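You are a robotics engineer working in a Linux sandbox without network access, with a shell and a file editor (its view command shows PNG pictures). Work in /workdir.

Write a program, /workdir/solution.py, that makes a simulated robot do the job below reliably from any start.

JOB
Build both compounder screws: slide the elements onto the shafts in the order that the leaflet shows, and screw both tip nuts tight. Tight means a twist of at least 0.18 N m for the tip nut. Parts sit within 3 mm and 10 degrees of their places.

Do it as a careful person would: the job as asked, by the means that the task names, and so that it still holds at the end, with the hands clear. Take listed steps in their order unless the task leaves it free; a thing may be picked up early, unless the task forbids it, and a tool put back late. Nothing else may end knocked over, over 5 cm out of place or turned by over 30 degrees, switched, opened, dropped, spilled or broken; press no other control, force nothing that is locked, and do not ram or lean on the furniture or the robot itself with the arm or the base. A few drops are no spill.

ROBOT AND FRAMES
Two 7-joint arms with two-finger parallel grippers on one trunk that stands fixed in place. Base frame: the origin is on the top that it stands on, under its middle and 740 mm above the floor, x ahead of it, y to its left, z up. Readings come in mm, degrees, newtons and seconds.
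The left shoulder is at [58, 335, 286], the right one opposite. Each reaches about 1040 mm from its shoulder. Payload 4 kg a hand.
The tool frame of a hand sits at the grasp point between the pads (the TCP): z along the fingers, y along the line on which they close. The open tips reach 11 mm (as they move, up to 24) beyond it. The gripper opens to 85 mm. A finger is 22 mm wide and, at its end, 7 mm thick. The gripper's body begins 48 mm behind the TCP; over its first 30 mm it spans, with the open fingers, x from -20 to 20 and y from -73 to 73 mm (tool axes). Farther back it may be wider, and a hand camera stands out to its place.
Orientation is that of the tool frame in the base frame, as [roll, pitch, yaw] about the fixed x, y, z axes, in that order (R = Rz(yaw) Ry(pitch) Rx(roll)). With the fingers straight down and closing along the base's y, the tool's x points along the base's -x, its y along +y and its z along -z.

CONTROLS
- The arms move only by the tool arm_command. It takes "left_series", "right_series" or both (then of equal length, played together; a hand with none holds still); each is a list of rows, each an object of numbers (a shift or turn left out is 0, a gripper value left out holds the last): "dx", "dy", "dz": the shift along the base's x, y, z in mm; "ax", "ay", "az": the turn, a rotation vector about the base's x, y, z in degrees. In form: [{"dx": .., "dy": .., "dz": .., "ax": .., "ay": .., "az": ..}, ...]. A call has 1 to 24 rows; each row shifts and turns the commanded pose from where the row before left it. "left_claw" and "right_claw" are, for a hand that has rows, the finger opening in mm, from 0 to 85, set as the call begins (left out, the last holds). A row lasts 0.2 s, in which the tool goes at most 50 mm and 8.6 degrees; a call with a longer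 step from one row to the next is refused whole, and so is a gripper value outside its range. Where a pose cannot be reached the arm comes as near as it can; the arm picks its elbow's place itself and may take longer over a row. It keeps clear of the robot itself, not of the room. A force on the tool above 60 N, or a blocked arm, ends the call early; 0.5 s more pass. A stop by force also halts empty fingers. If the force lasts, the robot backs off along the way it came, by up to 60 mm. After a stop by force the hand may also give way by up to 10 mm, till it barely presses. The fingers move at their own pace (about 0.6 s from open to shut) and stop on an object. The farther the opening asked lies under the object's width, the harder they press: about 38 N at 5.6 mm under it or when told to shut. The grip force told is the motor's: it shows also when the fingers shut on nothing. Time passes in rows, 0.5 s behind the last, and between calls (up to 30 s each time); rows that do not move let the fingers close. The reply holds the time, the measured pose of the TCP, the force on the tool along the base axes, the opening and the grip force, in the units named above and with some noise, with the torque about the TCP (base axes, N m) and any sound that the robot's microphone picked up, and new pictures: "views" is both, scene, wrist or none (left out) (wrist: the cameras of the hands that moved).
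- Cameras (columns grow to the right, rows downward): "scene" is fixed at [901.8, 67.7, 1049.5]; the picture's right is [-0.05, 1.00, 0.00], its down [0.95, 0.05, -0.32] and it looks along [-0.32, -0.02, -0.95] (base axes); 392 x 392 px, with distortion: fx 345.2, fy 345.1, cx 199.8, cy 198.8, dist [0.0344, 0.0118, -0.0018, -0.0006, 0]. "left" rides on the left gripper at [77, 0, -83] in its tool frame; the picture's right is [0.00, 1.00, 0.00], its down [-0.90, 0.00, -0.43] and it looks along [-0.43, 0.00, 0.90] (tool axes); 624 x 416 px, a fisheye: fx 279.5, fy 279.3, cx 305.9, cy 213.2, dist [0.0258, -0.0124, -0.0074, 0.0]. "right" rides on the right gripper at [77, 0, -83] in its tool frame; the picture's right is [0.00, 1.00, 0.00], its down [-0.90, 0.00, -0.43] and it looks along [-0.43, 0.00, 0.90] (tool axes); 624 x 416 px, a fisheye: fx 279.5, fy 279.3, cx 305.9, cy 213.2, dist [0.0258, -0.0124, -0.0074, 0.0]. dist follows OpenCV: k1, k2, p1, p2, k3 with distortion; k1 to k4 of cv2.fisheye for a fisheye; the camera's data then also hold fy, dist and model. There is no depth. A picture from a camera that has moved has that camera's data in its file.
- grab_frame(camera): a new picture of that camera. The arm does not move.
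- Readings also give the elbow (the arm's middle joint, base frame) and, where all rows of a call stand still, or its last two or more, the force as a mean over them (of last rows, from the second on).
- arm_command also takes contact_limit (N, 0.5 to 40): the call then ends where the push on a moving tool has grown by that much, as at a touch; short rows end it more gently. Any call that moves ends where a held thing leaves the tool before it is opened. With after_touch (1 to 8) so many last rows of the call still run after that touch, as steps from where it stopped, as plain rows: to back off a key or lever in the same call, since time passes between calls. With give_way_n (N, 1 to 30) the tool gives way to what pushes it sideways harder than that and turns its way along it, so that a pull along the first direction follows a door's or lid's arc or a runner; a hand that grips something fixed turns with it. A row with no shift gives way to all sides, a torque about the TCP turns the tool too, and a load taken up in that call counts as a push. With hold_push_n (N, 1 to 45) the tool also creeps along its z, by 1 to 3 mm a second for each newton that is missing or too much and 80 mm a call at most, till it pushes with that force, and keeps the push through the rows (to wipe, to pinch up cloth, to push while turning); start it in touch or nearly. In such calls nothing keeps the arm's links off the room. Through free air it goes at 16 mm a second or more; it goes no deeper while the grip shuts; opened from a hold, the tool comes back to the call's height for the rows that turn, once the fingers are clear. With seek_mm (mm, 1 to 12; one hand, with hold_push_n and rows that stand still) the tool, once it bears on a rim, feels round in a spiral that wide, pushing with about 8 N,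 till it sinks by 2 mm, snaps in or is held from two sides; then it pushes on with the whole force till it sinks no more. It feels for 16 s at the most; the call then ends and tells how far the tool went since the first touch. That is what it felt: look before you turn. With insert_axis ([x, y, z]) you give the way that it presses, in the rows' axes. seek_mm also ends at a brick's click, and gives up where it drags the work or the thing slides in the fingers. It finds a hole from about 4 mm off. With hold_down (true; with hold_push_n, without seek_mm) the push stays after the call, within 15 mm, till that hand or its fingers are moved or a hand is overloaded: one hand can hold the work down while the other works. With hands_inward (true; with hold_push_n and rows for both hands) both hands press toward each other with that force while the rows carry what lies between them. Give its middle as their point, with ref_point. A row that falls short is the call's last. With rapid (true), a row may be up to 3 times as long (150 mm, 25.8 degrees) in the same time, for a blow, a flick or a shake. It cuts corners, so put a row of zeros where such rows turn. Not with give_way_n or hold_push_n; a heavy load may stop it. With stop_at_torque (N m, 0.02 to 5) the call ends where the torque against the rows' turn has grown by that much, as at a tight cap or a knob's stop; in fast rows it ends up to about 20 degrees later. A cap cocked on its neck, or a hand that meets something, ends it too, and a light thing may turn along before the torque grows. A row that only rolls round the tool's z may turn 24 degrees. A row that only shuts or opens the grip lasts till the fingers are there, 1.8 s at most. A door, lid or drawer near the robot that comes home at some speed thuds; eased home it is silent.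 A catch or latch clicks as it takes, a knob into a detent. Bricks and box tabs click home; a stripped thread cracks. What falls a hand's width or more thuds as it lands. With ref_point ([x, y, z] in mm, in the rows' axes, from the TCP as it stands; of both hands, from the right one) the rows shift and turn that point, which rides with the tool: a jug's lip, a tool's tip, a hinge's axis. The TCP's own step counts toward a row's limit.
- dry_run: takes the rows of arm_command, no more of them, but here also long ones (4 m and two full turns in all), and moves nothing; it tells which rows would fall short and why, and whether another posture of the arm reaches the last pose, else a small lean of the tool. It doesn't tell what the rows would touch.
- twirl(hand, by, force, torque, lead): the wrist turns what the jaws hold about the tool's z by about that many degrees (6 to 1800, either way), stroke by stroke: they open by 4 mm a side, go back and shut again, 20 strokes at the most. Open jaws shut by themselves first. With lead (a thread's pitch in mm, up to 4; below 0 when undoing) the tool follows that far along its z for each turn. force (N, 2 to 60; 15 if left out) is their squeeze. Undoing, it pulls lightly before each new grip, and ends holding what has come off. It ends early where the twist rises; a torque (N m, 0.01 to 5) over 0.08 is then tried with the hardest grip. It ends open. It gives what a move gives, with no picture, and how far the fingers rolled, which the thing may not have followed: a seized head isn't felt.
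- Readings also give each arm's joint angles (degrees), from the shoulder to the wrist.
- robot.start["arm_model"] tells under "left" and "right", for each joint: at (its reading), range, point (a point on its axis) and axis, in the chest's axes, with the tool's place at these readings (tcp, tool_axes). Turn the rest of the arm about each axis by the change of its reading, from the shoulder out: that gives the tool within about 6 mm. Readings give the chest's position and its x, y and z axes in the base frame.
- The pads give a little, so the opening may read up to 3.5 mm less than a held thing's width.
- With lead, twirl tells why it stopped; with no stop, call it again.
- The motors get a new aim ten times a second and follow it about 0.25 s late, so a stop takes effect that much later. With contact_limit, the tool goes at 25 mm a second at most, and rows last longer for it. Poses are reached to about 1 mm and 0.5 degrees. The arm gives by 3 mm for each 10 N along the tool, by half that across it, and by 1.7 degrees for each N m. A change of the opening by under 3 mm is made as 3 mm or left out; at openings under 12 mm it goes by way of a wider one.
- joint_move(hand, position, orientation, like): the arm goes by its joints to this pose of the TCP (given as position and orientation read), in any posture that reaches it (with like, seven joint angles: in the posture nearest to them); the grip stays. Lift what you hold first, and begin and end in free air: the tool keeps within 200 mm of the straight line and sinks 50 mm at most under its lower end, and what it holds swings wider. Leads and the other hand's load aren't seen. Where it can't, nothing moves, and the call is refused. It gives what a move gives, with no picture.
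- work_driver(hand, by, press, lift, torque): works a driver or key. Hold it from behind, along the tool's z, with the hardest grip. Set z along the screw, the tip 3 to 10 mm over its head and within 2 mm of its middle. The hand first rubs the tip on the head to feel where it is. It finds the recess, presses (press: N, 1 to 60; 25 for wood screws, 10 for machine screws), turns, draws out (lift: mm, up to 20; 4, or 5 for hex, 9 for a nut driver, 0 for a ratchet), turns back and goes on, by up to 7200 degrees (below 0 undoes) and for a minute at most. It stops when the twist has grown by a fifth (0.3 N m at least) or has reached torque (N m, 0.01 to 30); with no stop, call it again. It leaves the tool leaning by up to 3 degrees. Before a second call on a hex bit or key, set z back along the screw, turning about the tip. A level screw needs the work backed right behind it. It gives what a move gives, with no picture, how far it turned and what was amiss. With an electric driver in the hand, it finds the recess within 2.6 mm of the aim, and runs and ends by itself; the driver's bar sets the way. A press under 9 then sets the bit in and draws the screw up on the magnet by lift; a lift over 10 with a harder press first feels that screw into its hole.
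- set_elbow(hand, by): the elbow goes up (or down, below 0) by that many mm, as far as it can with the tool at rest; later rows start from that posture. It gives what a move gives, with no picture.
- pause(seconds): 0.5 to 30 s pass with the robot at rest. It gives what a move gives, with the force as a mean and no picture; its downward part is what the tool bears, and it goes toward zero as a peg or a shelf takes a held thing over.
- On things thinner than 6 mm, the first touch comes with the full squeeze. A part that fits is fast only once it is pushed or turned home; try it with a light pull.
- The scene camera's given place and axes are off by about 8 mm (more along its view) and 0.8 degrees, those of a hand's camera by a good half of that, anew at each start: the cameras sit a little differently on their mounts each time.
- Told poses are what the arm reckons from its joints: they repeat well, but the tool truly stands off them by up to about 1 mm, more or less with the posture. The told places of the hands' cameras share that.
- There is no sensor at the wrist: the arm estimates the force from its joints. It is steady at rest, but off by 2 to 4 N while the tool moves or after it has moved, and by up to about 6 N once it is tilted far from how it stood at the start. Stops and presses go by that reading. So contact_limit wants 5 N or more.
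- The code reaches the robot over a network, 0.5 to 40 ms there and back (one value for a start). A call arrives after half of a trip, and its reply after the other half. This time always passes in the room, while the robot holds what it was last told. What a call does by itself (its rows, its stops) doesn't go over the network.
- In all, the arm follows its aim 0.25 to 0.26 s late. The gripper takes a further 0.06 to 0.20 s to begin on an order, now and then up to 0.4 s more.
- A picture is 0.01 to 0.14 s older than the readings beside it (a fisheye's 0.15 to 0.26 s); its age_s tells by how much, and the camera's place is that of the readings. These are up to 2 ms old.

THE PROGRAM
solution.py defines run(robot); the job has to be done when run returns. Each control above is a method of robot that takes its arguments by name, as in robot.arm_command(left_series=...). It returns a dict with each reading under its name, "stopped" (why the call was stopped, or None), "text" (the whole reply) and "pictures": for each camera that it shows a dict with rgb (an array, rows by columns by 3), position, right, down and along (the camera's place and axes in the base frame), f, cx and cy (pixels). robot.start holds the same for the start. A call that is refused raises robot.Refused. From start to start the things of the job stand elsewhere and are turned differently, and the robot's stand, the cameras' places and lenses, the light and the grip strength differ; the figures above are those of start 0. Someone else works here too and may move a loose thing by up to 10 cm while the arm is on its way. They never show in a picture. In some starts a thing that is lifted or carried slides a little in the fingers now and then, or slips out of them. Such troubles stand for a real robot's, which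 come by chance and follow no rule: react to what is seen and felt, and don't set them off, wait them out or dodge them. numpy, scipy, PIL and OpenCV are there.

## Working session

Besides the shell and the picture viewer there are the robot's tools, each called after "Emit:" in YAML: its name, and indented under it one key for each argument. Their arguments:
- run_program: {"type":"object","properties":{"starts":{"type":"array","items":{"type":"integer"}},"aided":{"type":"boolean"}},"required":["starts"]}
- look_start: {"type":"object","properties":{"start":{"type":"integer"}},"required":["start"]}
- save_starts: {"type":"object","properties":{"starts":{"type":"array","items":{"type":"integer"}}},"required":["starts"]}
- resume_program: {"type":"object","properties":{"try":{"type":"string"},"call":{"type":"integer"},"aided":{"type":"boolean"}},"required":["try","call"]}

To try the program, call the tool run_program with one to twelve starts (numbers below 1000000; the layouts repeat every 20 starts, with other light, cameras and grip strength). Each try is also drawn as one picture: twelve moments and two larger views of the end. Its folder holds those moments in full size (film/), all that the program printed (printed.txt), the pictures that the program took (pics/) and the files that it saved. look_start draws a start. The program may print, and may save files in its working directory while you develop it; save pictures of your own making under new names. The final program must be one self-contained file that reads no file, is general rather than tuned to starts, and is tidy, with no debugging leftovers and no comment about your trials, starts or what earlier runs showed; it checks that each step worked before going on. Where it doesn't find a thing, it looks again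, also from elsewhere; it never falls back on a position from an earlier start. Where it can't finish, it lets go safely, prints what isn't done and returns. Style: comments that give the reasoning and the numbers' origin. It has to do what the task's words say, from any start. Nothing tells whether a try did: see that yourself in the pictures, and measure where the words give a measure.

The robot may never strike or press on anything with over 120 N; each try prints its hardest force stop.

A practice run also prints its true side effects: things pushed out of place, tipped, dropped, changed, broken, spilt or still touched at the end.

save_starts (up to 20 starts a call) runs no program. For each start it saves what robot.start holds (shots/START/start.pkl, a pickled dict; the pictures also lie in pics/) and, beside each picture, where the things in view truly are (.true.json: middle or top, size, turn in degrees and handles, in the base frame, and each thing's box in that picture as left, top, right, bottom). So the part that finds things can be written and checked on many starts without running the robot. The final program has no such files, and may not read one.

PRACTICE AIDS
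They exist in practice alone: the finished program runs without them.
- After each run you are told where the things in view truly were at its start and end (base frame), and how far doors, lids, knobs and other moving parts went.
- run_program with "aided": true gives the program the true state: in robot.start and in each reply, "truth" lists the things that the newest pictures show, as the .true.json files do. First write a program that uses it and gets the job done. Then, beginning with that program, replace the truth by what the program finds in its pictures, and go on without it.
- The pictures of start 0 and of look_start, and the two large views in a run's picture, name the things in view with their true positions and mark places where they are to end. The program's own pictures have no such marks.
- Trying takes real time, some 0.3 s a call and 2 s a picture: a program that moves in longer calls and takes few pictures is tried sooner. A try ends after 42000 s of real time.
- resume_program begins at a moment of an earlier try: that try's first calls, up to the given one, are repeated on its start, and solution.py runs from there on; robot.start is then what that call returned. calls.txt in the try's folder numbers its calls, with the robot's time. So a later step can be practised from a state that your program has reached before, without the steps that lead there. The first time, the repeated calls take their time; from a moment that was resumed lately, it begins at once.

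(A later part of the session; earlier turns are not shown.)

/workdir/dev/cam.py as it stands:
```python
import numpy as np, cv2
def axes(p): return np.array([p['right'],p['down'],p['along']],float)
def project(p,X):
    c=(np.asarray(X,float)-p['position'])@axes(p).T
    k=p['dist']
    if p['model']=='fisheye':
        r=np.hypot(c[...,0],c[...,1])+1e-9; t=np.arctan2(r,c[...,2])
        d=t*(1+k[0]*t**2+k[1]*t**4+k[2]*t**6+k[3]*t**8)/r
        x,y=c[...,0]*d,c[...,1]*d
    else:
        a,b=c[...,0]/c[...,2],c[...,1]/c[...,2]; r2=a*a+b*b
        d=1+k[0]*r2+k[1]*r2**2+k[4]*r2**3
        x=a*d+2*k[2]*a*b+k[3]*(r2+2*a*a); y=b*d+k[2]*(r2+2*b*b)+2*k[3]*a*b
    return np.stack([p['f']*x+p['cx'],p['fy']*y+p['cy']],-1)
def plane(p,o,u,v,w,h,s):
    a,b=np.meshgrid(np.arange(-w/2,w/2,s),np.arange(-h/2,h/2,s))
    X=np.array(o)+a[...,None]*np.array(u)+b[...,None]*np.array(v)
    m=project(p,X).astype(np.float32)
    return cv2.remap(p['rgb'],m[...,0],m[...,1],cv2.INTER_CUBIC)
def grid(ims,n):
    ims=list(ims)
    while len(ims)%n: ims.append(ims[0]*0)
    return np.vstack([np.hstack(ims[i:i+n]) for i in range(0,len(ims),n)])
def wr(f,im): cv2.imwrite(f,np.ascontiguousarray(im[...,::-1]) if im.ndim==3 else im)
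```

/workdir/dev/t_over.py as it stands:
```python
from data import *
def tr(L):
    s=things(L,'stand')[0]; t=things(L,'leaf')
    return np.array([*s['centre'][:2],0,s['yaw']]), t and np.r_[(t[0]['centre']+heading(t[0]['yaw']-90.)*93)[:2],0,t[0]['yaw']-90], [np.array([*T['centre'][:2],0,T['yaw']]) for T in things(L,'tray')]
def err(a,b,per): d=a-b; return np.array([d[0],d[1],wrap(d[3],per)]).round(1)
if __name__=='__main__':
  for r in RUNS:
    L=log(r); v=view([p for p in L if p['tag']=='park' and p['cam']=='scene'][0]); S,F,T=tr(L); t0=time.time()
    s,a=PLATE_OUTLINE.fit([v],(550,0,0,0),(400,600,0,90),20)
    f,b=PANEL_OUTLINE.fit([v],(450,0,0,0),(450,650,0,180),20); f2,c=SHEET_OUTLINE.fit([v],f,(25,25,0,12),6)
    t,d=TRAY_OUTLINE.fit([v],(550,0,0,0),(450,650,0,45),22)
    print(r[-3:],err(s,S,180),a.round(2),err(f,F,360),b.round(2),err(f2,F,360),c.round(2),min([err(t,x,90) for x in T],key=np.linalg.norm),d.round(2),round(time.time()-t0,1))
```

```bash
cd /workdir && cat src/10_view.py src/20_find.py
```

```text
# ---------------------------------------------------------------- pictures

class View:
    """A picture and its camera. Colours are logarithms, so that contrasts don't depend on the light."""

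    def __init__(self, picture, tool=None, mount=None, opening=None):
        self.picture = picture
        self.tool = tool or (np.zeros(3), np.eye(3))
        self.mount = np.zeros(6) if mount is None else mount
        rgb = np.asarray(picture["rgb"], np.float32)
        self.image = np.log(cv2.GaussianBlur(rgb, (0, 0), 0.6) + 15)    # 15 tames the grain in the dark
        if tool is not None:
            self.image[self.hidden(opening)] = np.nan

    def project(self, points):
        """Pixels (column, row) of points, by OpenCV's lens models; far outside if not in view."""
        picture, k, frame = self.picture, self.picture["dist"], self.tool[1]
        axes = turn_matrix(frame @ self.mount[3:]) @ np.transpose(
            [picture["right"], picture["down"], picture["along"]])
        x, y, z = np.moveaxis(((points - self.place) @ axes).astype(points.dtype), -1, 0)
        if picture["model"] == "fisheye":
            radius = np.hypot(x, y) + 1e-9
            angle = np.arctan2(radius, z)
            a2 = angle * angle
            scale = angle * (1 + a2 * (k[0] + a2 * (k[1] + a2 * (k[2] + a2 * k[3])))) / radius
            x, y, seen = x * scale, y * scale, angle < 1.07      # the lens's circle ends at 63 degrees
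        else:
            x, y = x / np.maximum(z, 1), y / np.maximum(z, 1)
            r2 = np.minimum(x * x + y * y, 2)
            scale = 1 + r2 * (k[0] + r2 * (k[1] + r2 * k[4])) + 2 * (k[2] * y + k[3] * x)
            x, y, seen = x * scale + k[3] * r2, y * scale + k[2] * r2, r2 < 2
        return np.stack([np.where(seen, picture["f"] * x + picture["cx"], -99),
                         picture["fy"] * y + picture["cy"]], -1)

    @property
    def place(self):
        return self.picture["position"] + self.tool[1] @ self.mount[:3]

    def colours(self, points):
        """What the picture shows at these points; NaN where it can't show them."""
        pixels = self.project(points).astype(np.float32).reshape(len(points), -1, 2)
        found = cv2.remap(self.image, pixels, None, cv2.INTER_LINEAR, borderValue=(np.nan,) * 3)
        return found.reshape(points.shape)

    def hidden(self, opening):
        """The pixels that the hand's own fingers, their links and the palm cover."""
        half, tip = opening / 2, np.interp(opening, (50, 85), (FINGER_TIP, 12))
        mask = np.zeros(self.image.shape[:2], np.uint8)
        boxes = (((-12, 12), (half - 1, half + 10), (tip - 40, tip + 1)),
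                 ((-20, 20), (half + 2, half + 35), (-70, tip - 38)),
                 ((-20, 20), (0, 75), (-80, -56)))
        for box, side in itertools.product(boxes, (-1, 1)):
            points = lattice(*(np.linspace(*ends, 5) for ends in box)) * [1, side, 1]
            pixels = self.project(self.tool[0] + points @ self.tool[1].T).astype(np.int32)
            if (pixels[:, 0] > -99).any():
                cv2.fillConvexPoly(mask, cv2.convexHull(pixels[pixels[:, 0] > -99]), 1)
        return mask > 0


def any_edge(inner, outer):
    """Any step in colour; the root keeps a few glints from outweighing a long faint edge."""
    return (((inner - outer) ** 2).mean(-1) + 0.02 ** 2) ** 0.25 - 0.02 ** 0.5


@dataclass
class Outline:
    """Edges of a thing in its own frame. Its pose is (x, y, z, turn about the vertical)."""
    points: np.ndarray
    normals: np.ndarray             # outward
    weights: np.ndarray             # below 0 where the thing shows no edge
    contrast: callable = any_edge   # how well the colours just inside and outside suit this edge
    wall: float = 0.0               # where a wall this high faces the camera, its foot is the edge

    def __add__(self, other):
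        return Outline(np.vstack([self.points, other.points]), np.vstack([self.normals, other.normals]),
                       np.r_[self.weights, other.weights], self.contrast)

    def score(self, view, poses, gap=0.0):
        """Mean contrast of the edges at each pose, between points a gap or a pixel to either side."""
        poses = np.array(poses, np.float32, ndmin=2)
        points, normals = place(self.points, poses), place(self.normals, poses * np.float32([0, 0, 0, 1]))
        toward = view.place.astype(np.float32) - points
        if self.wall:
            points[..., 2] -= self.wall * ((toward * normals).sum(-1) > 0)
        pixel = np.linalg.norm(toward.mean((0, 1))) / view.picture["f"]
        across = normals * np.float32(max(gap, pixel))
        contrast = self.contrast(view.colours(points - across), view.colours(points + across))
        # Unseen edges count little, so that a thing half in view can still be told.
        seen = np.where(np.isfinite(contrast), 1, 0.2) @ self.weights.clip(0)
        return np.nan_to_num(contrast) @ self.weights / seen

    def fit(self, views, guess, span, step):
        """The best pose within the span of a guess, and its score: a grid first, then ever finer."""
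        radius = np.linalg.norm(self.points[:, :2], axis=1).max()
        scale = np.array([1, 1, 1, np.degrees(1 / radius)])
        reach = np.ceil(np.array(span) / scale / step)
        best = np.array(guess, float)
        for _ in range(5):
            poses = best + lattice(*(np.arange(-n, n + 1) for n in reach)) * scale * step
            scores = np.concatenate([np.mean([self.score(view, poses[i:i + 4000], step) for view in views], 0)
                                     for i in range(0, len(poses), 4000)])
            # A slight pull to the guess settles what the edges in view leave free.
            scores *= 1 - 0.01 * (((poses - guess) / np.maximum(span, 1)) ** 2).sum(1)
            best, step, reach = poses[np.argmax(scores)], step / 2, np.sign(reach) * 2
        return best, scores.max()

    def scan(self, views, feet):
        """Score and turn of the best pose at each point of a grid of feet that lie 1 mm apart.

        The contrasts are mapped once for each height and direction; a pose then only adds them up.
        """
        @functools.cache
        def colours(height):
            return [view.colours(feet + np.float32(UP * height)) for view in views]

        @functools.cache
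        def contrasts(height, direction):
            shift = np.c_[np.zeros((2, 2)), 1.2 * heading(direction * 22.5)[1::-1]]
            maps = [self.contrast(*(cv2.warpAffine(image, np.eye(2, 3) + side * shift, image.shape[1::-1],
                                                   borderValue=(np.nan,) * 3) for side in (1, -1)))
                    for image in colours(height)]
            return np.pad(np.nansum(maps, 0) / (np.isfinite(maps).sum(0, np.float32) + 0.3), 20)

        turns, (rows, columns) = np.arange(0.0, 180, 11.25), feet.shape[:2]
        scores = np.zeros((len(turns), rows, columns), np.float32)
        directions = np.degrees(np.arctan2(self.normals[:, 1], self.normals[:, 0]))
        for turn, score in zip(turns, scores):
            points = place(self.points, np.array([20, 20, 0, turn])).round().astype(int)
            for (i, j, height), direction, weight in zip(points, directions + turn, self.weights):
                score += contrasts(height, round(direction / 22.5) % 8)[i:i + rows, j:j + columns] * float(weight)
        return scores.max(0) / self.weights.clip(0).sum(), turns[scores.argmax(0)]


def polygon(corners, height, spacing, weight=1.0, **options):
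    """The outline of a level polygon whose corners run anticlockwise."""
    corners = np.array([*corners, corners[0]], float)
    way = np.r_[0, np.cumsum(np.linalg.norm(np.diff(corners, axis=0), axis=1))]
    count = 4 * round(way[-1] / spacing / 4)
    marks = (np.arange(count) + 0.5) * way[-1] / count
    side = unit(np.diff(corners, axis=0))[np.searchsorted(way, marks) - 1]
    x, y = (np.interp(marks, way, values) for values in corners.T)
    return Outline(np.c_[x, y, x * 0 + height], np.c_[side[:, 1], -side[:, 0], x * 0], x * 0 + weight,
                   **options)


def ring(radius, count=96):
    return heading(np.arange(count) * 360 / count)[:, :2] * np.reshape(radius, (-1, 1))


def rectangle(length, width):
    return np.array([(1, -1), (1, 1), (-1, 1), (-1, -1)]) * [length / 2, width / 2]


# ---------------------------------------------------------------- how the things look

def warmth(colour):
    """Red over blue. Against the wood it is lower by 0.17 on a tray and by 0.85 on the stand's plate."""
    return colour[..., 0] - colour[..., 2]


def teal_edge(inner, outer):
    step = outer - inner
    return np.minimum(warmth(step) / 0.85, (step[..., 0] - step[..., 1]) / 0.6).clip(0, 1.2)


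def panel_edge(inner, outer):
    """The dark teal drawing of the plate on the leaflet, against the paper."""
    step = outer - inner
    return np.minimum(warmth(step) / 0.45, step.mean(-1)).clip(0, 1)


def tray_edge(inner, outer):
    return 1 - abs(warmth(outer - inner) / 0.17 - 1).clip(0, 1)


def light_edge(inner, outer):
    return np.tanh((inner - outer).mean(-1) / 0.4)


def on_sheet(left, right, low, high, **options):
    """A rectangle on the leaflet's front sheet, measured from the middle of its bottom edge."""
    middle = np.array([left + right, low + high]) / 2
    flat = polygon(rectangle(right - left, high - low) + middle, 0, 18, **options)
    sheet = np.array([[0, 1, 0], unit(np.array([-LEAFLET_LEAN, 0, LEAFLET[2]])), [0, 0, 0]])
    return Outline(flat.points @ sheet, flat.normals @ sheet, flat.weights, flat.contrast)


def rim_outline():
    """Both edges of a rim's top, which is lighter than the shade beside it."""
    outside = rectangle(*TRAY[:2])
    inside = (outside - np.sign(outside) * TRAY_WALL)[::-1]
    return polygon(outside, TRAY[2], 6, contrast=light_edge) + polygon(inside, TRAY[2], 6)


def part_outline(kind):
    """The edges of an upright part's top, and the lines near them that show none."""
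    height, angle = HEIGHT[kind], np.arange(96) * 3.75
    if kind == "nut":
        # The knurled band mirrors the floor and hardly shows. The cone's sheen runs out from its tip.
        cone = polygon(ring(6), 21.4, 2, -0.5) + polygon(ring(10), 16, 2, -0.5)
        sheen = Outline(cone.points, np.cross(UP, cone.normals), -cone.weights)
        cone.normals = unit(cone.normals - 1.34 * UP)
        return (polygon(ring(13), NUT_BAND, 1.5) + polygon(ring(1.8), height, 0.8) + cone + sheen
                + polygon(ring(17), NUT_BAND, 3, -0.5))
    bore = ring(6.9).clip([-7, -4.95], [7, 4.95])
    if kind == "toothed":
        face = ring(np.interp(abs(wrap(angle, 45)), (7.5, 15), (17.8, 13.55)))
    else:
        face = ring(1) * [17.8, 11.9]
    return (polygon(bore, height, 1.2) + polygon(face, height, 2.4, 0.7)
            + polygon(ring(1) * [10.5, 8.5], height, 3.5, -1.5))


PLATE_OUTLINE = polygon(rectangle(*PLATE[:2]), PLATE[2], 12, contrast=teal_edge, wall=PLATE[2])
TRAY_OUTLINE = polygon(rectangle(*TRAY[:2]), TRAY[2] / 2, 26, contrast=tray_edge)
RIM_OUTLINE = rim_outline()
PANEL_OUTLINE = on_sheet(30, 180, 13, 80, contrast=panel_edge)
SHEET_OUTLINE = on_sheet(-210, 210, 0, 297) + on_sheet(30, 180, 13, 80)
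STUD_OUTLINE = polygon(ring(4), STUD_TOP, 0.7) + polygon(ring(2.2), STUD_TOP, 0.9, -1.5)
PART_OUTLINE = {kind: part_outline(kind) for kind in HEIGHT}

LEAST_SCORE = {kind: 0.09 if kind == "nut" else 0.27 for kind in HEIGHT}    # two thirds of a faint part's

# A top's range of brightness and of warmth against the ground round it, glints allowed for.
PART_COLOUR = {"long": ((-0.6, 1.2), (-0.55, 0.02)), "short": ((-1.5, 0.3), (-0.6, -0.1)),
               "kneading": ((-1.5, 1.0), (0.1, 2.0)), "toothed": ((-1.8, 1.0), (-2.0, -0.6)),
               "nut": ((-0.7, 0.7), (-0.55, 0.02))}


def odd_hue(views, points):
    """For a grid of points 1 mm apart: how much a part-sized patch differs in hue from all round it.

    Steel is bluer than wood, tray and their shadows; brass is much yellower.
    """
    disc = cv2.getStructuringElement(cv2.MORPH_ELLIPSE, (27, 27))
    maps = []
    for view in views:
        hue = warmth(view.colours(points[::2, ::2]))
        seen = np.isfinite(hue) & (unit(view.place - points[::2, ::2])[..., 2] > 0.5)
        hue = cv2.medianBlur(hue[tuple(ndimage.distance_transform_edt(~seen, return_indices=True)[1])], 3)
        odd = np.maximum(cv2.morphologyEx(hue, cv2.MORPH_BLACKHAT, disc) - 0.02,
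                         cv2.morphologyEx(hue, cv2.MORPH_TOPHAT, disc) - 0.25)
        maps.append(np.where(seen, np.tanh(odd.clip(0) / 0.12), np.nan))
    odd = np.nansum(maps, 0) / np.maximum(np.isfinite(maps).sum(0), 1)
    return cv2.resize(ndimage.gaussian_filter(odd, 3.5), points.shape[1::-1])


def has_colour(views, kind, pose):
    """Whether the top at this pose has the colour of that kind of part."""
    top = polygon(ring(1) * [11, 8.5], 16 if kind == "nut" else HEIGHT[kind], 3).points
    ground = polygon(ring(40), 0, 8).points
    steps = [np.nanmedian(face, 0) - np.nanmedian(around, 0)
             for face, around in ([view.colours(place(p, pose)) for p in (top, ground)] for view in views)
             if np.isfinite(face).any() and np.isfinite(around).any()]
    if not steps:
        return False
    step = np.median(steps, 0)
    return all(low < value < high for value, (low, high) in zip((step.mean(), warmth(step)), PART_COLOUR[kind]))


def upright_parts(views, feet, free, kinds):
    """(score, kind, pose) of what looks like these kinds on the free points of a grid, best first."""
    found = []
    for kind in kinds:
        score, turn = PART_OUTLINE[kind].scan(views, feet)
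        peaks = free & (score == ndimage.maximum_filter(score, 25)) & (score > 0.7 * LEAST_SCORE[kind])
        for guess in np.c_[feet[peaks], turn[peaks]]:
            pose, fit = PART_OUTLINE[kind].fit(views, guess, (2, 2, 0, 0 if kind == "nut" else 9), 1)
            if fit > LEAST_SCORE[kind] and has_colour(views, kind, pose):
                found.append((fit, kind, pose))
    kept = []
    for one in sorted(found, key=lambda one: -one[0]):
        if all(np.linalg.norm(one[2][:2] - other[2][:2]) > 28 for other in kept):
            kept.append(one)
    return kept


@dataclass
class Sighting:
    """One thing in several views of one camera: marks on it, and the pixels where each view shows them."""
    pose: np.ndarray
    marks: np.ndarray
    pixels: dict

    @classmethod
    def of(cls, outline, marks, views, pose, span, step, least):
        fits = {view: outline.fit([view], pose, span, step) for view in views}
        return cls(pose, marks, {view: view.project(place(marks, fit))
                                 for view, (fit, score) in fits.items() if score > least})


def calibrate(mount, sightings):
    """Sets a camera's mount, in place, so that its views agree on things whose heights are known."""
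    def misfit(values):
        mount[:] = values[:6]
        errors = [mount / [5, 5, 9, 0.6, 0.6, 0.6] / 2, values[6:] / 100]    # the stated mounting errors
        for sighting, (x, y, turn) in zip(sightings, values[6:].reshape(-1, 3)):
            marks = place(sighting.marks, sighting.pose + [x, y, 0, turn])
            errors += [((view.project(marks) - seen) * (seen[:, :1] > 0)).ravel()
                       for view, seen in sighting.pixels.items()]
        return np.concatenate(errors)

    values = np.r_[mount, np.ones(3 * len(sightings))]
    for loss, scale in (("soft_l1", 3.0), ("cauchy", 0.7)):
        values = least_squares(misfit, values, loss=loss, f_scale=scale).x
    return np.median(abs(misfit(values)[len(values):]))
```

```bash
cd /workdir && cat src/30_arm.py
```

```text
# ---------------------------------------------------------------- the bench and the arms

@dataclass(eq=False)
class Part:
    kind: str
    foot: np.ndarray                # middle of its underside
    turn: float = 0.0               # azimuth of the bore's long axis, or of its own axis if lying
    lying: bool = False
    failures: int = 0
    clutter: np.ndarray = field(default_factory=lambda: np.zeros((0, 3)))


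class Bench:
    """What is known of the things on the bench, and how far a point is from them."""

    def __init__(self):
        self.stand = None           # x, y, azimuth of the plate's length
        self.leaflet = None         # x, y of its bottom edge's middle, azimuth that it faces
        self.trays = []             # x, y, azimuth of the length
        self.parts = []             # the loose ones
        self.arms = []

    def shaft(self, index, height=0.0):
        along = heading(self.stand[2]) * SHAFT_OFFSET * (2 * index - 1)
        return np.array([*self.stand[:2], height]) + along

    def distance(self, points, ignore=None):
        """To the nearest thing; ignore is a part or a shaft's index that the hand is to meet."""
        # Upright cylinders (x, y, radius, top): the trunk's post and the shoulders' columns first.
        posts = [(0, 0, 55, 700)] + [(*arm.shoulder[:2], 55, arm.shoulder[2]) for arm in self.arms]
        posts += [(*p.foot[:2], 23, p.foot[2] + 35) if p.lying
                  else (*p.foot[:2], WIDTH[p.kind] / 2, p.foot[2] + HEIGHT[p.kind])
                  for p in self.parts if p is not ignore]
        for index in range(2 if self.stand is not None else 0):
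            posts.append((*self.shaft(index)[:2], 62, PLATE[2]))
            if index != ignore:
                posts.append((*self.shaft(index)[:2], 18, STUD_FOOT + HEIGHT["nut"]))
        x, y, radius, top = np.array(posts, float).T
        aside = np.hypot(points[..., :1] - x, points[..., 1:2] - y) - radius
        nearest = np.hypot(np.maximum(aside, 0), np.maximum(points[..., 2:] - top, 0)).min(-1)
        return np.minimum(nearest, self.leaflet_distance(points))

    def beyond_rim(self, points):
        """How far points lie outside the middle of the nearest tray's rim; below 0 inside."""
        beyond = np.full(points.shape[:-1], np.inf)
        for x, y, turn in self.trays:
            offset = abs((points - [x, y, 0]) @ heading(np.array([turn, turn + 90])).T)
            beyond = np.minimum(beyond, (offset - (np.array(TRAY[:2]) - TRAY_WALL) / 2).max(-1))
        return beyond

    def rim_distance(self, points):
        return np.hypot(np.maximum(abs(self.beyond_rim(points)) - TRAY_WALL / 2, 0),
                        np.maximum(points[..., 2] - TRAY[2], 0))

    def leaflet_distance(self, points):
        if self.leaflet is None:
            return np.full(points.shape[:-1], np.inf)
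        offset = points - [*self.leaflet[:2], 0]
        across = heading(self.leaflet[2] + 90)
        offset = offset - np.clip(offset @ across, -LEAFLET[0] / 2, LEAFLET[0] / 2)[..., None] * across
        ridge = UP * LEAFLET[2] - heading(self.leaflet[2]) * LEAFLET_LEAN
        gaps = []
        for foot in (np.zeros(3), -heading(self.leaflet[2]) * LEAFLET[1]):    # the tent's two sheets
            slope = ridge - foot
            share = np.clip((offset - foot) @ slope / (slope @ slope), 0, 1)
            gaps.append(np.linalg.norm(offset - foot - share[..., None] * slope, axis=-1))
        return np.minimum(*gaps) - 8        # 8 mm stand for the error of the leaflet's place


def hand_spheres(opening, loaded):
    """Spheres (x, y, z, radius; tool frame) round the hand. The first nine may go near the bench."""
    half = opening / 2
    low = [(x, s * (half + out), z, r) for s in (-1, 1)
           for x, out, z, r in ((-6, 3.5, 15, 7), (6, 3.5, 15, 7), (-5, 6, 0, 9), (5, 6, 0, 9))]
    low.append((0, 0, 12, 26) if loaded else low[0])
    links = [(0, s * y, z, r) for s in (-1, 1)
             for y, z, r in ((half + 10, -18, 14), (half + 20, -40, 20), (46, -66, 27))]
    cameras = [(86, 0, -95, 30), (55, 0, -175, 48)]
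    wrist = [(0, 0, -72, 25)] + [(0, 0, -z, 48) for z in range(110, 320, 50)]
    return np.array(low + links + cameras + wrist, float)


class Arm:
    """One arm: its readings, its kinematics, and moves that keep clear of the bench's things."""

    LINK_RADIUS = 62.0              # the links are about 50 mm in radius; the rest is margin
    ROW_SHIFT, ROW_TURN = 40.0, 8.0  # a little under the limits of a row

    def __init__(self, robot, bench, side):
        self.robot, self.bench, self.side = robot, bench, side
        self.reply = robot.start
        self.model = {k: np.array(v) for k, v in robot.start["arm_model"][side].items()}
        self.chest = np.array(robot.start["chest position"])
        point = self.model["point"]
        self.shoulder = self.chest + [*point[0, :2], point[1, 2]]
        ends = np.vstack([point[1::2], self.model["tcp"]])
        self.upper, self.fore, self.reach = np.linalg.norm(np.diff(ends, axis=0), axis=1)
        self.aim = self.measured()  # rows count from the commanded pose, which no reading gives
        self.mount = np.zeros(6)    # the camera's offset from its told place: shift, turn (tool frame)
        self.held = None
        self.random = np.random.default_rng(0)

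    # Readings

    def read(self, name):
        return np.array(self.reply[f"{self.side}_{name}"], float)

    def measured(self):
        axes = Rotation.from_euler("xyz", self.read("orientation"), degrees=True).as_matrix()
        return self.read("position"), axes

    @property
    def pose(self):
        position, axes = self.aim
        azimuth = np.degrees(np.arctan2(axes[0, 1], -axes[1, 1]))
        return np.array([*position, azimuth, np.degrees(np.arctan2(axes[2, 0], -axes[2, 2]))])

    @property
    def opening(self):
        return float(self.read("gripper_width"))

    def call(self, control, **arguments):
        reply = getattr(self.robot, control)(**arguments)
        for arm in self.bench.arms:
            arm.reply = reply
        return reply

    # Kinematics

    def chain(self, joints):
        """TCP, tool axes, and each joint's point and axis at these joint angles."""
        turn, shift, points, axes = np.eye(3), self.chest, [], []
        for point, axis, angle in zip(self.model["point"], unit(self.model["axis"]),
                                      joints - self.model["at"]):
            points.append(turn @ point + shift)
            axes.append(turn @ axis)
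            turn = turn @ turn_matrix(axis * angle)
            shift = points[-1] - turn @ point
        return (turn @ self.model["tcp"] + shift, turn @ self.model["tool_axes"].T,
                np.array(points), np.array(axes))

    def predict(self, poses):
        """Elbows, wrists and degrees to spare along rows: the arm moves its joints the least."""
        joints, elbows, wrists, spare = self.read("joint angles"), [], [], []
        for pose in poses:
            for _ in range(3):
                tcp, turn, points, axes = self.chain(joints)
                error = np.r_[(pose[:3] - tcp) / 1000,
                              Rotation.from_matrix(tool_axes(pose) @ turn.T).as_rotvec()]
                rates = np.hstack([np.cross(axes, tcp - points) / 1000, axes])
                step = rates @ np.linalg.solve(rates.T @ rates + 1e-4 * np.eye(6), error)
                joints = joints + np.degrees(step)
            elbows.append(points[3])
            wrists.append(points[5])
            low, high = self.model["range"].T
            spare.append(np.minimum(joints - low, high - joints).min())
        return np.array(elbows), np.array(wrists), np.array(spare)

    def posture(self, poses):
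        """Elbows, wrists and degrees to spare at these poses, with the elbow straight up."""
        axes = tool_axes(poses)
        wrist = poses[:, :3] - self.reach * axes[..., 2]
        span = np.linalg.norm(wrist - self.shoulder, axis=1)
        line = unit(wrist - self.shoulder)
        hinge = unit(np.cross(UP, line))
        cosine = (span ** 2 - self.upper ** 2 - self.fore ** 2) / (2 * self.upper * self.fore)
        bend = np.degrees(np.arccos(np.clip(cosine, -1, 1)))
        along = np.minimum((span ** 2 + self.upper ** 2 - self.fore ** 2) / (2 * span), self.upper)
        rise = np.sqrt(self.upper ** 2 - along ** 2)
        elbow = self.shoulder + line * along[:, None] + np.cross(line, hinge) * rise[:, None]
        forearm = unit(wrist - elbow)
        pivot = unit(np.cross(forearm, axes[..., 2]))
        swing, nod, roll = (np.degrees(np.arccos(np.clip((a * b).sum(1), -1, 1))) for a, b in
                            ((pivot, hinge), (forearm, axes[..., 2]), (pivot, -axes[..., 1])))
        # Besides the joints' ends, a straight elbow and a straight wrist are shunned: both are singular.
        end = self.model["range"][:, 1]
        spare = np.min([bend - 15, end[3] - 4 - bend, 140 - swing, nod - 15, end[5] - 5 - nod,
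                        end[6] - 12 - roll], axis=0)
        return elbow, wrist, spare

    def link_points(self, elbow, wrist):
        """Points along the upper arm and the forearm."""
        share = np.linspace(0, 1, 9)[:, None]
        upper = self.shoulder + share[2:] * (elbow - self.shoulder)[:, None]
        return np.concatenate([upper, elbow[:, None] + share[2::2] * (wrist - elbow)[:, None]], 1)

    def clearance(self, poses, elbow, wrist, opening, loaded, ignore=None):
        """The least gap at each pose between this arm and the things, the bench or the other arm."""
        spheres = hand_spheres(opening, loaded)
        hand = poses[:, None, :3] + np.einsum("nij,kj->nki", tool_axes(poses), spheres[:, :3])
        links = self.link_points(elbow, wrist)
        other = next(arm for arm in self.bench.arms if arm is not self)
        tcp, _, joints, _ = other.chain(other.read("joint angles"))
        body = np.vstack([other.link_points(joints[None, 3], joints[None, 5])[0, ::2],
                          np.linspace(joints[5], tcp, 5)])
        mine = np.concatenate([hand[:, -8:], links[:, ::2], poses[:, None, :3]], 1)
        apart = np.linalg.norm(mine[:, :, None] - body, axis=-1).min((1, 2))
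        return np.min([(self.bench.distance(hand, ignore) - spheres[:, 3]).min(1),
                       (hand[:, 9:, 2] - spheres[9:, 3]).min(1),
                       self.bench.leaflet_distance(links).min(1) - self.LINK_RADIUS,
                       apart - 160], axis=0)     # two hands' half widths, cameras included

    def strain(self, poses, opening, loaded=False, ignore=None):
        """A cost that grows near joint ends and obstacles; infinite where a pose can't be taken."""
        elbow, wrist, spare = self.posture(poses)
        cost = np.full(len(poses), np.inf)
        able = spare > 0
        gap = self.clearance(poses[able], elbow[able], wrist[able], opening, loaded, ignore)
        cost[able] = np.where(gap > 2, np.exp(-spare[able] / 12) + 2 * np.exp(-gap / 8), np.inf)
        return cost

    # Moves

    def steps(self, corners, shift=ROW_SHIFT):
        """Poses, one a row, along straight legs through the corners."""
        poses = []
        for a, b in zip(corners, corners[1:]):
            count = max(np.linalg.norm(b[:3] - a[:3]) / shift,
                        np.linalg.norm(b[3:] - a[3:]) / self.ROW_TURN, 1)
            poses += list(np.linspace(a, b, int(np.ceil(count)) + 1)[1:])
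        return np.array(poses)

    def route(self, goal, opening, ignore):
        """Corners of a free way to the goal: straight if it can be, else over random corners."""
        def margins(poses):
            elbow, wrist, spare = self.posture(poses)
            if spare.min() < -15:
                return np.array([spare.min(), 0.0])
            gap = self.clearance(poses, elbow, wrist, opening, self.held is not None, ignore)
            return np.array([spare.min(), gap.min()])

        start = self.pose
        # A way can't keep more room than its own ends have.
        needed = np.minimum([0, 15], margins(np.array([start, goal])) - 1)
        turn = wrap(goal[3] - start[3])
        ways = []
        for attempt in range(1500):
            end = np.array(goal, float)
            end[3] = start[3] + turn - (attempt % 2) * np.copysign(360, turn)
            corners = [start, end]
            if attempt > 1:
                spread = min(attempt / 300, 1.5)
                shares = np.sort(self.random.uniform(-0.3, 1.3, (2, 1)).clip(0, 1), axis=0)
                via = start + shares * (end - start)
                via += self.random.normal(size=(2, 5)) * [90, 90, 0, 25, 12] * spread
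                via[:, 2] += self.random.uniform(0, 1, 2) * np.maximum(370 - via[:, 2], 0)
                via[:, 4] = via[:, 4].clip(-40, 65)
                corners = [start, *via, end]
            if (margins(self.steps(corners, shift=15)) >= needed).all():
                ways.append(corners)
                if attempt == 0 or len(ways) == 8:
                    break
        if not ways:
            raise Setback(f"the {self.side} arm finds no free way")
        return min(ways, key=lambda corners: len(self.steps(corners)))

    def play(self, poses, **options):
        """Sends poses as rows, and returns whether they ran to their end."""
        position, axes = self.aim
        rows = []
        for pose in poses:
            turn = Rotation.from_matrix(tool_axes(pose) @ axes.T).as_rotvec(degrees=True)
            values = np.r_[pose[:3] - position, turn].round(4).tolist()
            rows.append(dict(zip(("dx", "dy", "dz", "ax", "ay", "az"), values)))
            position, axes = np.array(pose[:3]), tool_axes(pose)
        reply = self.call("arm_command", **{f"{self.side}_series": rows}, **options)
        # The tool wanders by about 0.5 mm round its aim, so a reading corrects the aim in part only;
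        # after a stop or a row that fell short, the aim is where the tool got.
        at, turned = self.measured()
        ended = not reply["stopped"] and np.linalg.norm(at - position) < 4
        slip = Rotation.from_matrix(turned @ axes.T).as_rotvec(degrees=True)
        ended = ended and np.linalg.norm(slip) < 2.5
        gain = 0.15 if ended else 1.0
        self.aim = position + gain * (at - position), turn_matrix(gain * slip) @ axes
        return ended

    def lift_elbow(self):
        """Raises the elbow, unless that takes it over the shoulder, which winds up joints 1 and 3."""
        elbow, wrist, _ = self.posture(self.pose[None])
        outward = (elbow[0] - self.shoulder)[:2] @ unit((wrist[0] - self.shoulder)[:2])
        if outward * np.sign(self.read("joint angles")[1]) > 50:
            self.call("set_elbow", hand=self.side, by=300)
            self.aim = self.measured()

    def unwind(self):
        """From any start posture to one with the elbow up and joints 1, 3 and 7 far from their ends."""
        self.line(raised(self.pose, CLEAR_HEIGHT - self.pose[2]))
        joints, goal = self.read("joint angles"), self.pose
        outward = heading(np.copysign(25.0, self.shoulder[1]))
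        # The raised upper arm leans forward for a far hand and back for a near one: as it does now.
        goal[:2] = (self.shoulder + outward * (450 if joints[1] > 0 else 220))[:2]
        goal[3] -= joints[6] * self.chain(joints)[3][6, 2]
        self.follow(self.steps([self.pose, goal]))
        self.lift_elbow()

    def travel(self, goal, opening=None, ignore=None):
        """Goes to a pose through free air, raising the elbow wherever the rows would let it sag."""
        options = {} if opening is None else {f"{self.side}_claw": float(opening)}
        widest = max(self.opening, opening or 0)
        for _ in range(3):
            poses = self.steps(self.route(goal, widest, ignore))
            ended = True
            while len(poses) and ended:
                count = self.safe_rows(poses[:24], widest, ignore)
                if count < min(len(poses), 4):
                    self.lift_elbow()
                    count = max(self.safe_rows(poses[:24], widest, ignore), 2)
                ended = self.play(poses[:count], **options)
                poses = poses[count:]
            sag = self.posture(self.pose[None])[0][0, 2] - self.read("elbow")[2]
            if sag > 14:
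                self.lift_elbow()
            if ended:
                return
            if self.reply["stopped"]:
                break
        raise Setback(f"the {self.side} arm did not get there: {self.reply['stopped'] or 'out of reach'}")

    def safe_rows(self, poses, opening, ignore):
        """How many of these rows keep nearly the room that was planned with the elbow up."""
        loaded = self.held is not None
        elbow, wrist, spare = self.predict(poses)
        gap = self.clearance(poses, elbow, wrist, opening, loaded, ignore)
        high, wrist, _ = self.posture(poses)
        planned = self.clearance(poses, high, wrist, opening, loaded, ignore)
        good = (gap > np.minimum(planned - 4, 20)) & (spare > 4) & (elbow[:, 2] > high[:, 2] - 70)
        return int(np.cumprod(good).sum())

    def line(self, goal, speed=120.0, **options):
        """Goes straight to a pose nearby at speed (mm/s); returns whether it got there."""
        start, goal = self.pose, np.array(goal, float)
        goal[3] = start[3] + wrap(goal[3] - start[3])
        return self.follow(self.steps([start, goal], shift=speed * 0.2), **options)

    def follow(self, poses, **options):
        return all(self.play(poses[i:i + 24], **options) for i in range(0, len(poses), 24))

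    def grip(self, opening):
        self.call("arm_command", **{f"{self.side}_series": [{"dx": 0}],
                                    f"{self.side}_claw": float(opening)})
        return self.opening

    def look(self):
        """A picture from the hand, once it has settled: pictures lag the readings by up to 0.26 s."""
        reply = self.call("arm_command", **{f"{self.side}_series": [{"dx": 0}]}, views="wrist")
        return View(reply["pictures"][self.side], self.measured(), self.mount)

    def vantages(self, target, distance, slant=(0, 30), count=1):
        """Up to count easy, unlike poses that show the target from so far and so many degrees aslant."""
        azimuth, side = self.random.uniform(0, 360, (2, 1500))
        tilt = self.random.uniform(0, 50, 1500)
        angle = np.radians(self.random.uniform(*slant, 1500))[:, None]
        back = heading(side) * np.sin(angle) + UP * np.cos(angle)
        poses = pose_with(CAMERA_PLACE, target + back * distance, azimuth, tilt)
        # The free middle of the picture lies 12 degrees from the tool's z, toward the fingers.
        sight = np.einsum("nij,ni->nj", tool_axes(poses), -back) @ [-0.21, 0, 0.98]
        poses = poses[(sight > np.cos(np.radians(18))) & (poses[:, 2] > 70)]
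        cost = self.strain(poses, self.opening, self.held is not None)
        now = self.pose
        cost += np.linalg.norm(poses[:, :3] - now[:3], axis=1) / 1500
        cost += (abs(wrap(poses[:, 3] - now[3])) + abs(poses[:, 4] - now[4])) / 400
        chosen = []
        while len(chosen) < count and np.isfinite(cost).any():
            best = poses[np.argmin(cost)]
            chosen.append(best)
            cost += 2 * np.exp(-(wrap(poses[:, 3] - best[3]) / 45) ** 2)
        return chosen
```

```bash
cd /workdir && cat dev/aided.py dev/data.py dev/t_chain.py
```

```text
import pickle
LOG = []
class View:
    def __init__(s, pic, tool, mount): s.pic = dict(pic); s.tool = tool

def grasp_point(tilt, lift=3.5):
    t = np.radians(abs(np.asarray(tilt, float))); c, s = np.cos(t), np.sin(t)
    inset = np.maximum(2, FINGER_HALF - np.degrees(t) / 4.5)
    x = -FINGER_HALF + inset * c - lift * s
    z = FINGER_TIP + inset * s + lift * c
    return np.stack([x * np.where(np.asarray(tilt) < 0, -1, 1), 0 * x, z], -1)

def look_pose(target, az, tilt, foot, above):
    slant = np.radians((np.clip(tilt, 0, 25.0) if above > 0 else np.maximum(tilt - 15.0, 0)) + np.maximum(-tilt, 0))
    at = pose_with(foot, target + UP * abs(above), az, tilt)
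    cam = at[..., :3] + tool_axes(at) @ CAMERA_PLACE - target
    at[..., :3] += heading(az) * (cam[..., 2] * np.tan(slant) - (cam * heading(az)).sum(-1))[..., None]
    return at

_call = Arm.call
def call(self, control, **k):
    r = _call(self, control, **k)
    ex = {k: v for k, v in r.items() if not k.startswith(('left_', 'right_', 'chest', 'time', 'text', 'pic', 'truth', 'stopped', 'arm_m', 'hardest')) and 'allow' not in k and (control != 'set_elbow' or 'reach' not in k)}
    if ex or (r['stopped'] and 'as was asked' not in r['stopped']): print('NOTE', r['time_s'], control, r['stopped'], ex)
    return r
Arm.call = call
def run(robot):
    try: go(robot)
    finally:
        pickle.dump(LOG, open('log.pkl', 'wb')); print('\n' * 3 + ' ' * 2500)

def go(robot):
    bench = Bench(); L, R = bench.arms = [Arm(robot, bench, s) for s in ('left', 'right')]
    KIND = {'lon': 'long', 'sho': 'short', 'kne': 'kneading', 'too': 'toothed', 'tip': 'nut'}
    seenkeys = set()
    def rec(pic, cam, tag, arm, truth, **k):
        p = dict(pic); p.update(cam=cam, tag=tag, truth=truth, tool=arm.measured() if arm else None, width=arm.opening if arm else None, **k); LOG.append(p)
    def look(arm, tag, **k):
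        v = arm.look(); rec(v.pic, arm.side, tag, arm, arm.reply['truth'], **k)
    def say(arm, tag):
        r = arm.reply
        ex = {k: v for k, v in r.items() if not k.startswith(('left_', 'right_', 'chest', 'time', 'text', 'pic', 'truth', 'stopped', 'arm_m')) and 'allow' not in k}
        print(f"{r['time_s']:.0f} {arm.side[0]} {tag}", arm.pose.round(1).tolist(), 'F', arm.read('contact_force').tolist(), 'q', arm.read('joint angles').round().astype(int).tolist(), 'w', arm.opening, arm.read('finger_force'), (r['stopped'] or '')[:90], ex or '')
    def near(p):
        return min([t for t in L.reply['truth'] if t['name'][:3] in KIND], key=lambda t: np.linalg.norm(np.array(t['centre']) - p))
    def sync():
        for t in L.reply['truth']:
            if 'stand' in t['name']: bench.stand = np.array([*t['centre'][:2], t['yaw']])
            if 'leaf' in t['name']: bench.leaflet = np.array([*(np.array(t['centre']) + heading(t['yaw'] - 90.) * 96)[:2], t['yaw'] - 90])
    def scene(tag):
        r = robot.grab_frame(camera='scene'); rec(r['pictures']['scene'], 'scene', tag, None, r['truth'])
    for c in ('scene', 'left', 'right'): rec(robot.start['pictures'][c], c, 'start', {'left': L, 'right': R}.get(c), robot.start['truth'])
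    sync()
    bench.parts = [Part(KIND[t['name'][:3]], np.array([*t['centre'][:2], t['foot_top_z'][0]]), t['yaw']) for t in robot.start['truth'] if t['name'][:3] in KIND]
    park = lambda a: np.array([450, np.sign(a.shoulder[1]) * 540, 350, np.sign(a.shoulder[1]) * 30, 0.])
    for a in (L, R):
        a.unwind(); say(a, 'unwound')
    for a in (L, R):
        a.travel(park(a)); look(a, 'park'); sync()
    scene('park')
    if bench.leaflet is None:
        for a in (L, R):
            a.travel(np.array([430, np.sign(a.shoulder[1]) * 150, 350, 0, 0.])); look(a, 'park'); sync(); a.travel(park(a))
    print('leaflet', bench.leaflet, len(bench.parts))
    side = lambda p: L if np.cross(heading(bench.leaflet[2]), p.foot - [*bench.stand[:2], 0])[2] > 0 else R
    for a in (L, R):
        c = np.mean([p.foot for p in bench.parts if side(p) is a], axis=0)
        V = a.vantages(c, 270, count=4); V.sort(key=lambda p: wrap(p[3]))
        for v in V: a.travel(v); look(a, 'survey'); say(a, 'survey')
        if a is L: a.travel(park(a))
    active = R
    AZ, TILT, HI = [g.ravel() for g in np.meshgrid(np.arange(0., 360, 10), [-30., -20, -10, 0., 10, 20, 30, 40, 50], [0, 1])]
    seat = COLLAR_TOP
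    for kind in ORDER + ('nut',):
        todo = [0, 1]; H = HEIGHT[kind]; W = WIDTH[kind]; tries = 0
        while todo and tries < 5:
            tries += 1
            best = (np.inf,)
            for part in sorted([p for p in bench.parts if p.kind == kind], key=lambda p: side(p) is not active):
                a = side(part)
                if a is not active:
                    if np.isfinite(best[0]): continue
                    active.travel(park(active)); active = a
                lift = np.where(HI, 14.5 - part.foot[2], 3.5); g = grasp_point(TILT, lift)
                c = a.strain(pose_with(g, part.foot, AZ, TILT), W + 12, ignore=part) + a.strain(look_pose(part.foot + UP * H, AZ, TILT, g, 40), W + 12) + np.maximum(TILT / 60, -TILT / 15)
                for t in L.reply['truth']:
                    if 'tray' in t['name']: TRAYS[t['name']] = t
                bench.trays = [(*t['centre'][:2], t['yaw']) for t in TRAYS.values()]
                P = np.array([(x, sg * y, FINGER_TIP - z) for x, z in ((-11, 12), (-11, 6), (-11, 0), (-5.5, 0), (0, 0), (5.5, 0), (11, 0), (11, 6), (11, 12)) for sg in (-1, 1) for y in np.linspace(W / 2, W / 2 + 14, 6)])
                G = pose_with(g, part.foot, AZ, TILT)
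                d = bench.rim_distance(G[:, None, :3] + np.einsum('nij,kj->nki', tool_axes(G), P)).min(1)
                c = c + np.where(d > 1.5, np.exp(-d / 2), np.inf) + 6 * np.exp(-(min(H, 30 if kind != 'nut' else 14) - lift) / 4)
                for i in todo:
                    for k in ((0, 180) if kind != 'nut' else (0, 90, 180, 270)):
                        az = AZ + bench.stand[2] - part.turn + k
                        cc = c + a.strain(look_pose(bench.shaft(i, STUD_TOP), az, TILT, g, -25), W, True) + a.strain(pose_with(g, bench.shaft(i, 200), az, TILT), W, True, i) + a.strain(pose_with(g, bench.shaft(i, max(seat, 110)), az, TILT), W + 12, False, i)
                        j = np.argmin(cc)
                        if cc[j] < best[0]: best = (cc[j], part, a, i, AZ[j], TILT[j], k, g[j])
            if not np.isfinite(best[0]): print('NO PLAN', kind); break
            cost, part, a, i, az, tilt, k, g = best
            print('PLAN', kind, round(cost, 2), part.foot, a.side, i, az, tilt, k)
            try:
                a.travel(look_pose(part.foot + UP * H, az, tilt, g, 40), W + 12); look(a, 'look', kind=kind, foot=part.foot.copy())
                a.travel(pose_with(g, part.foot + UP * (H + 12), az, tilt), ignore=part); look(a, 'hover', kind=kind, foot=part.foot.copy())
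                t = min([t for t in a.reply['truth'] if KIND.get(t['name'][:3]) == kind], key=lambda t: np.linalg.norm(t['centre'] - part.foot))
                f = np.array([*t['centre'][:2], t['foot_top_z'][0]])
                if np.linalg.norm(f - part.foot) > 3:
                    print('MOVED', part.foot, t); part.foot, part.turn = f, t['yaw']; a.line(raised(a.pose, 30)); continue
                a.line(pose_with(g, part.foot, az, tilt), 25, contact_limit=8); say(a, 'down')
                a.grip(0); say(a, 'grip'); look(a, 'grip', kind=kind, foot=part.foot.copy())
                if abs(a.opening - W + .4) > 1.2: a.grip(W + 12); a.line(raised(a.pose, 70)); continue
                bench.parts.remove(part); a.held = part
                def inhand():
                    p, M = a.measured(); t = near(p); return (M.T @ (t['centre'] - p)).round(1).tolist(), round(float(wrap(t['yaw'] - a.pose[3]))), t['tilt']
                print('  inhand', inhand())
                p, M = a.measured(); foot = M.T @ (part.foot - p); foot[1] = 0
                a.line(raised(a.pose, 50)); print('  inhand', inhand()); sync()
                az2 = az + bench.stand[2] - part.turn + k
                a.travel(look_pose(bench.shaft(i, STUD_TOP), az2, tilt, foot, -25)); look(a, 'stand', kind=kind, shaft=i, seat=seat, hold=foot); print('  inhand', inhand()); sync()
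                a.travel(pose_with(foot, bench.shaft(i, STUD_TOP + 10), az2, tilt), ignore=i); look(a, 'over', kind=kind, shaft=i, seat=seat, hold=foot); sync(); print('  inhand', inhand())
                if a.opening < W - 3:
                    say(a, 'LOST'); scene('lost'); print([(t['name'][:5], t['centre'], t['tilt']) for t in a.reply['truth'] if KIND.get(t['name'][:3]) == kind]); a.held = None; a.grip(50); a.line(raised(a.pose, 30)); todo.remove(i); continue
                t = near(a.pose[:3]); p, M = a.measured(); foot = M.T @ (np.array(t['centre']) - UP * H / 2 - p)
                if kind != 'nut': az2 = a.pose[3] + wrap(bench.stand[2] - t['yaw'], 180)
                at = lambda z, d=0: pose_with(foot, bench.shaft(i, z) + d, az2, tilt)
                for d in [np.zeros(3)] + [heading(float(x)) * 1.3 for x in range(0, 360, 60)]:
                    a.line(at(STUD_TOP + 3, d), 40)
                    a.line(at(STUD_TOP - (9 if kind != 'nut' else 7), d), 7, contact_limit=6)
                    z = a.pose[2] - at(0)[2]; say(a, 'thread z=%.1f' % z)
                    if z < STUD_TOP - 2.5: break
                if kind != 'nut':
                    low = max(seat + 1, STUD_TOP - (foot[2] - PALM) / np.cos(np.radians(tilt)) + 4 * np.tan(np.radians(tilt)) + 5)
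                    for _ in range(3):
                        ok = a.line(raised(a.pose, low - z), 20, contact_limit=10)
                        z = a.pose[2] - at(0)[2]; say(a, 'slide z=%.1f' % z)
                        if ok: break
                    look(a, 'on', kind=kind, shaft=i, seat=seat)
                    a.grip(W + 12); say(a, 'open')
                else:
                    look(a, 'on', kind=kind, shaft=i, seat=seat)
                    if len(todo) == 2:
                        a.grip(W + 14); a.held = None; a.line(raised(a.pose, 45)); c = pose_with(grasp_point(0.0, 1.5), bench.shaft(i, z), np.arange(0., 360, 10), 0.0); c = c[np.argmin(a.strain(c, W + 14, False, i))]; a.travel(raised(c, 45), ignore=i); a.line(c, 40); look(a, 'nut', shaft=i)
                        for _ in range(3):
                            a.call('twirl', hand=a.side, by=1800, force=20, torque=0.26, lead=1.25); a.aim = a.measured(); say(a, 'twirl'); print(near(a.pose[:3]))
                            if a.reply['stopped']: break
                        a.grip(0); m = []
                        for _ in range(8):
                            p = a.pose; p[3] -= 4; a.line(p); m.append(a.read('moment')[2])
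                        print('twist', m, near(a.pose[:3]))
                    a.grip(W + 12)
                a.held = None
                a.line(raised(a.pose, 235 - a.pose[2]))
                V = a.vantages(bench.shaft(i, seat + H), max(180, 345 - seat - H), slant=(22, 35))
                a.travel(V[0]); look(a, 'check', kind=kind, shaft=i, seat=seat)
                t = near(bench.shaft(i, seat + H / 2)); print('  RESULT', t['name'], (t['centre'] - bench.shaft(i, seat + H / 2)).round(1), bench.stand, a.reply['time_s'])
                todo.remove(i)
            except Setback as e:
                say(a, 'SETBACK ' + str(e)); look(a, 'setback'); scene('setback'); print([(t['name'][:5], t['centre'], t['tilt']) for t in a.reply['truth']]); a.held = None
                a.grip(50); todo.remove(i)
        seat += H
    active.travel(park(active)); scene('end'); say(active, 'end')
TRAYS = {}
import pickle, glob, os, sys, time, json, warnings
sys.path.insert(0, '/workdir/dev')
from cam import grid, wr, plane
for f in sorted(glob.glob('/workdir/src/*.py')): exec(compile(open(f).read(), f, 'exec'))
np.set_printoptions(precision=2, suppress=True, linewidth=200)
RUNS = [os.path.dirname(f)[14:] for f in sorted(glob.glob('/workdir/runs/0*/log.pkl')) if f[14:17] in ('009', '010', '012') and os.path.getsize(f) > 2e7]
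def log(run): return pickle.load(open(glob.glob(f'/workdir/runs/{run}/log.pkl')[0], 'rb'))
KIND = {'lon': 'long', 'sho': 'short', 'kne': 'kneading', 'too': 'toothed', 'tip': 'nut'}
MOUNTS = pickle.load(open('/workdir/dev/mounts.pkl', 'rb')) if os.path.exists('/workdir/dev/mounts.pkl') else {}
def view(p, run=None): return View(p, p['tool'], MOUNTS.get((run, p['cam']), np.zeros(6)).copy(), p['width'])
def things(L, word):
    out = {}
    for p in L:
        for t in p['truth']:
            if word in t['name']: out.setdefault(t['name'], t)
    return list(out.values())
def parts(p): return [(KIND[t['name'][:3]], np.array([*t['centre'][:2], t['foot_top_z'][0], t['yaw']]), t['tilt']) for t in p['truth'] if t['name'][:3] in KIND]
def draw(im, v, pts, col=(255, 0, 0), s=1, o=(0, 0)):
    for x, y in v.project(np.asarray(pts, float).reshape(-1, 3)): cv2.circle(im, (int(round((x - o[0] + .5) * s - .5)), int(round((y - o[1] + .5) * s - .5))), 1 if s > 2 else 0, col, -1)
def crop(v, c, r, s, pts=None, text=''):
    x, y = v.project(np.array([c], float))[0].round().astype(int)
    im = cv2.resize(cv2.getRectSubPix(v.picture['rgb'], (2 * r + 1, 2 * r + 1), (float(x), float(y))), None, fx=s, fy=s, interpolation=cv2.INTER_CUBIC)
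    if pts is not None: draw(im, v, pts, s=s, o=(x - r, y - r))
    cv2.putText(im, text, (2, 11), 0, .4, (255, 0, 255)); return im
from data import *
from t_over import tr, err
R=[];CAL={}
for r in RUNS[int(sys.argv[1])::2]:
    L=log(r); b=Bench(); S,F,T=tr(L); b.trays=[t[[0,1,3]] for t in T]; b.stand=S[[0,1,3]]; b.leaflet=F[[0,1,3]]
    for cam in('left','right'):
        m=np.zeros(6); vw=lambda p:View(p,p['tool'],m,p['width'])
        C=[vw(p) for p in L if p['tag'] in('check',) and p['cam']==cam][:4]
        if len(C)<2: continue
        sg=[Sighting.of(PLATE_OUTLINE,np.c_[rectangle(200,90),[16]*4],C,S+[10,-10,0,1],(35,35,20,4),6,.2)]
        e0=calibrate(m,sg); m0=m.copy()
        V=[vw(p) for p in L if p['tag']=='survey' and p['cam']==cam]; t=min(T,key=lambda t:np.linalg.norm(t[:3]-np.mean([v.place for v in V],0)))
        t1,_=TRAY_OUTLINE.fit(V,t+[15,15,0,2],(35,35,0,6),6); t2,ts=RIM_OUTLINE.fit(V,t1,(7,7,0,2.5),1.5); _,tw=RIM_OUTLINE.fit(V,t1+[0,0,0,90],(9,9,0,2.5),1.5)
        g=np.arange(-280,280); feet=(lattice(g,g,[0])+[*t[:2],0]).reshape(560,560,3).astype(np.float32); feet[...,2]=4*(b.beyond_rim(feet)<0)
        free=(abs(b.beyond_rim(feet))>9)&(b.distance(feet)>10)
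        found=upright_parts(V,feet,free,HEIGHT); A=sorted(parts(L[0]),key=lambda x:np.linalg.norm(x[1][:3]-t[:3]))[:7]
        ok=lambda f,a:f[1]==a[0] and np.linalg.norm(f[2][:2]-a[1][:2])<5
        sg+=[Sighting.of(PART_OUTLINE[k],np.array([UP*HEIGHT[k]]),V,p,(3,3,0,0),1,.33) for s,k,p in found if k!='nut']
        e1=calibrate(m,sg); CAL[r,cam]=m.copy()
        print(r[-3:],cam[0],(m0-MOUNTS[r,cam])[:3].round(1),(m-MOUNTS[r,cam]).round(1),'%.2f %.2f'%(e0,e1),err(t2,t,180),'%.2f %.2f'%(ts,tw),'miss',[a[0] for a in A if not any(ok(f,a) for f in found)],'false',[(f[1],round(float(f[0]),2)) for f in found if not any(ok(f,a) for a in parts(L[0]))],'nut',[round(float(f[0]),2) for f in found if f[1]=='nut' and any(ok(f,a) for a in A)])
pickle.dump(CAL,open('dev/cal%s.pkl'%sys.argv[1],'wb'))
```

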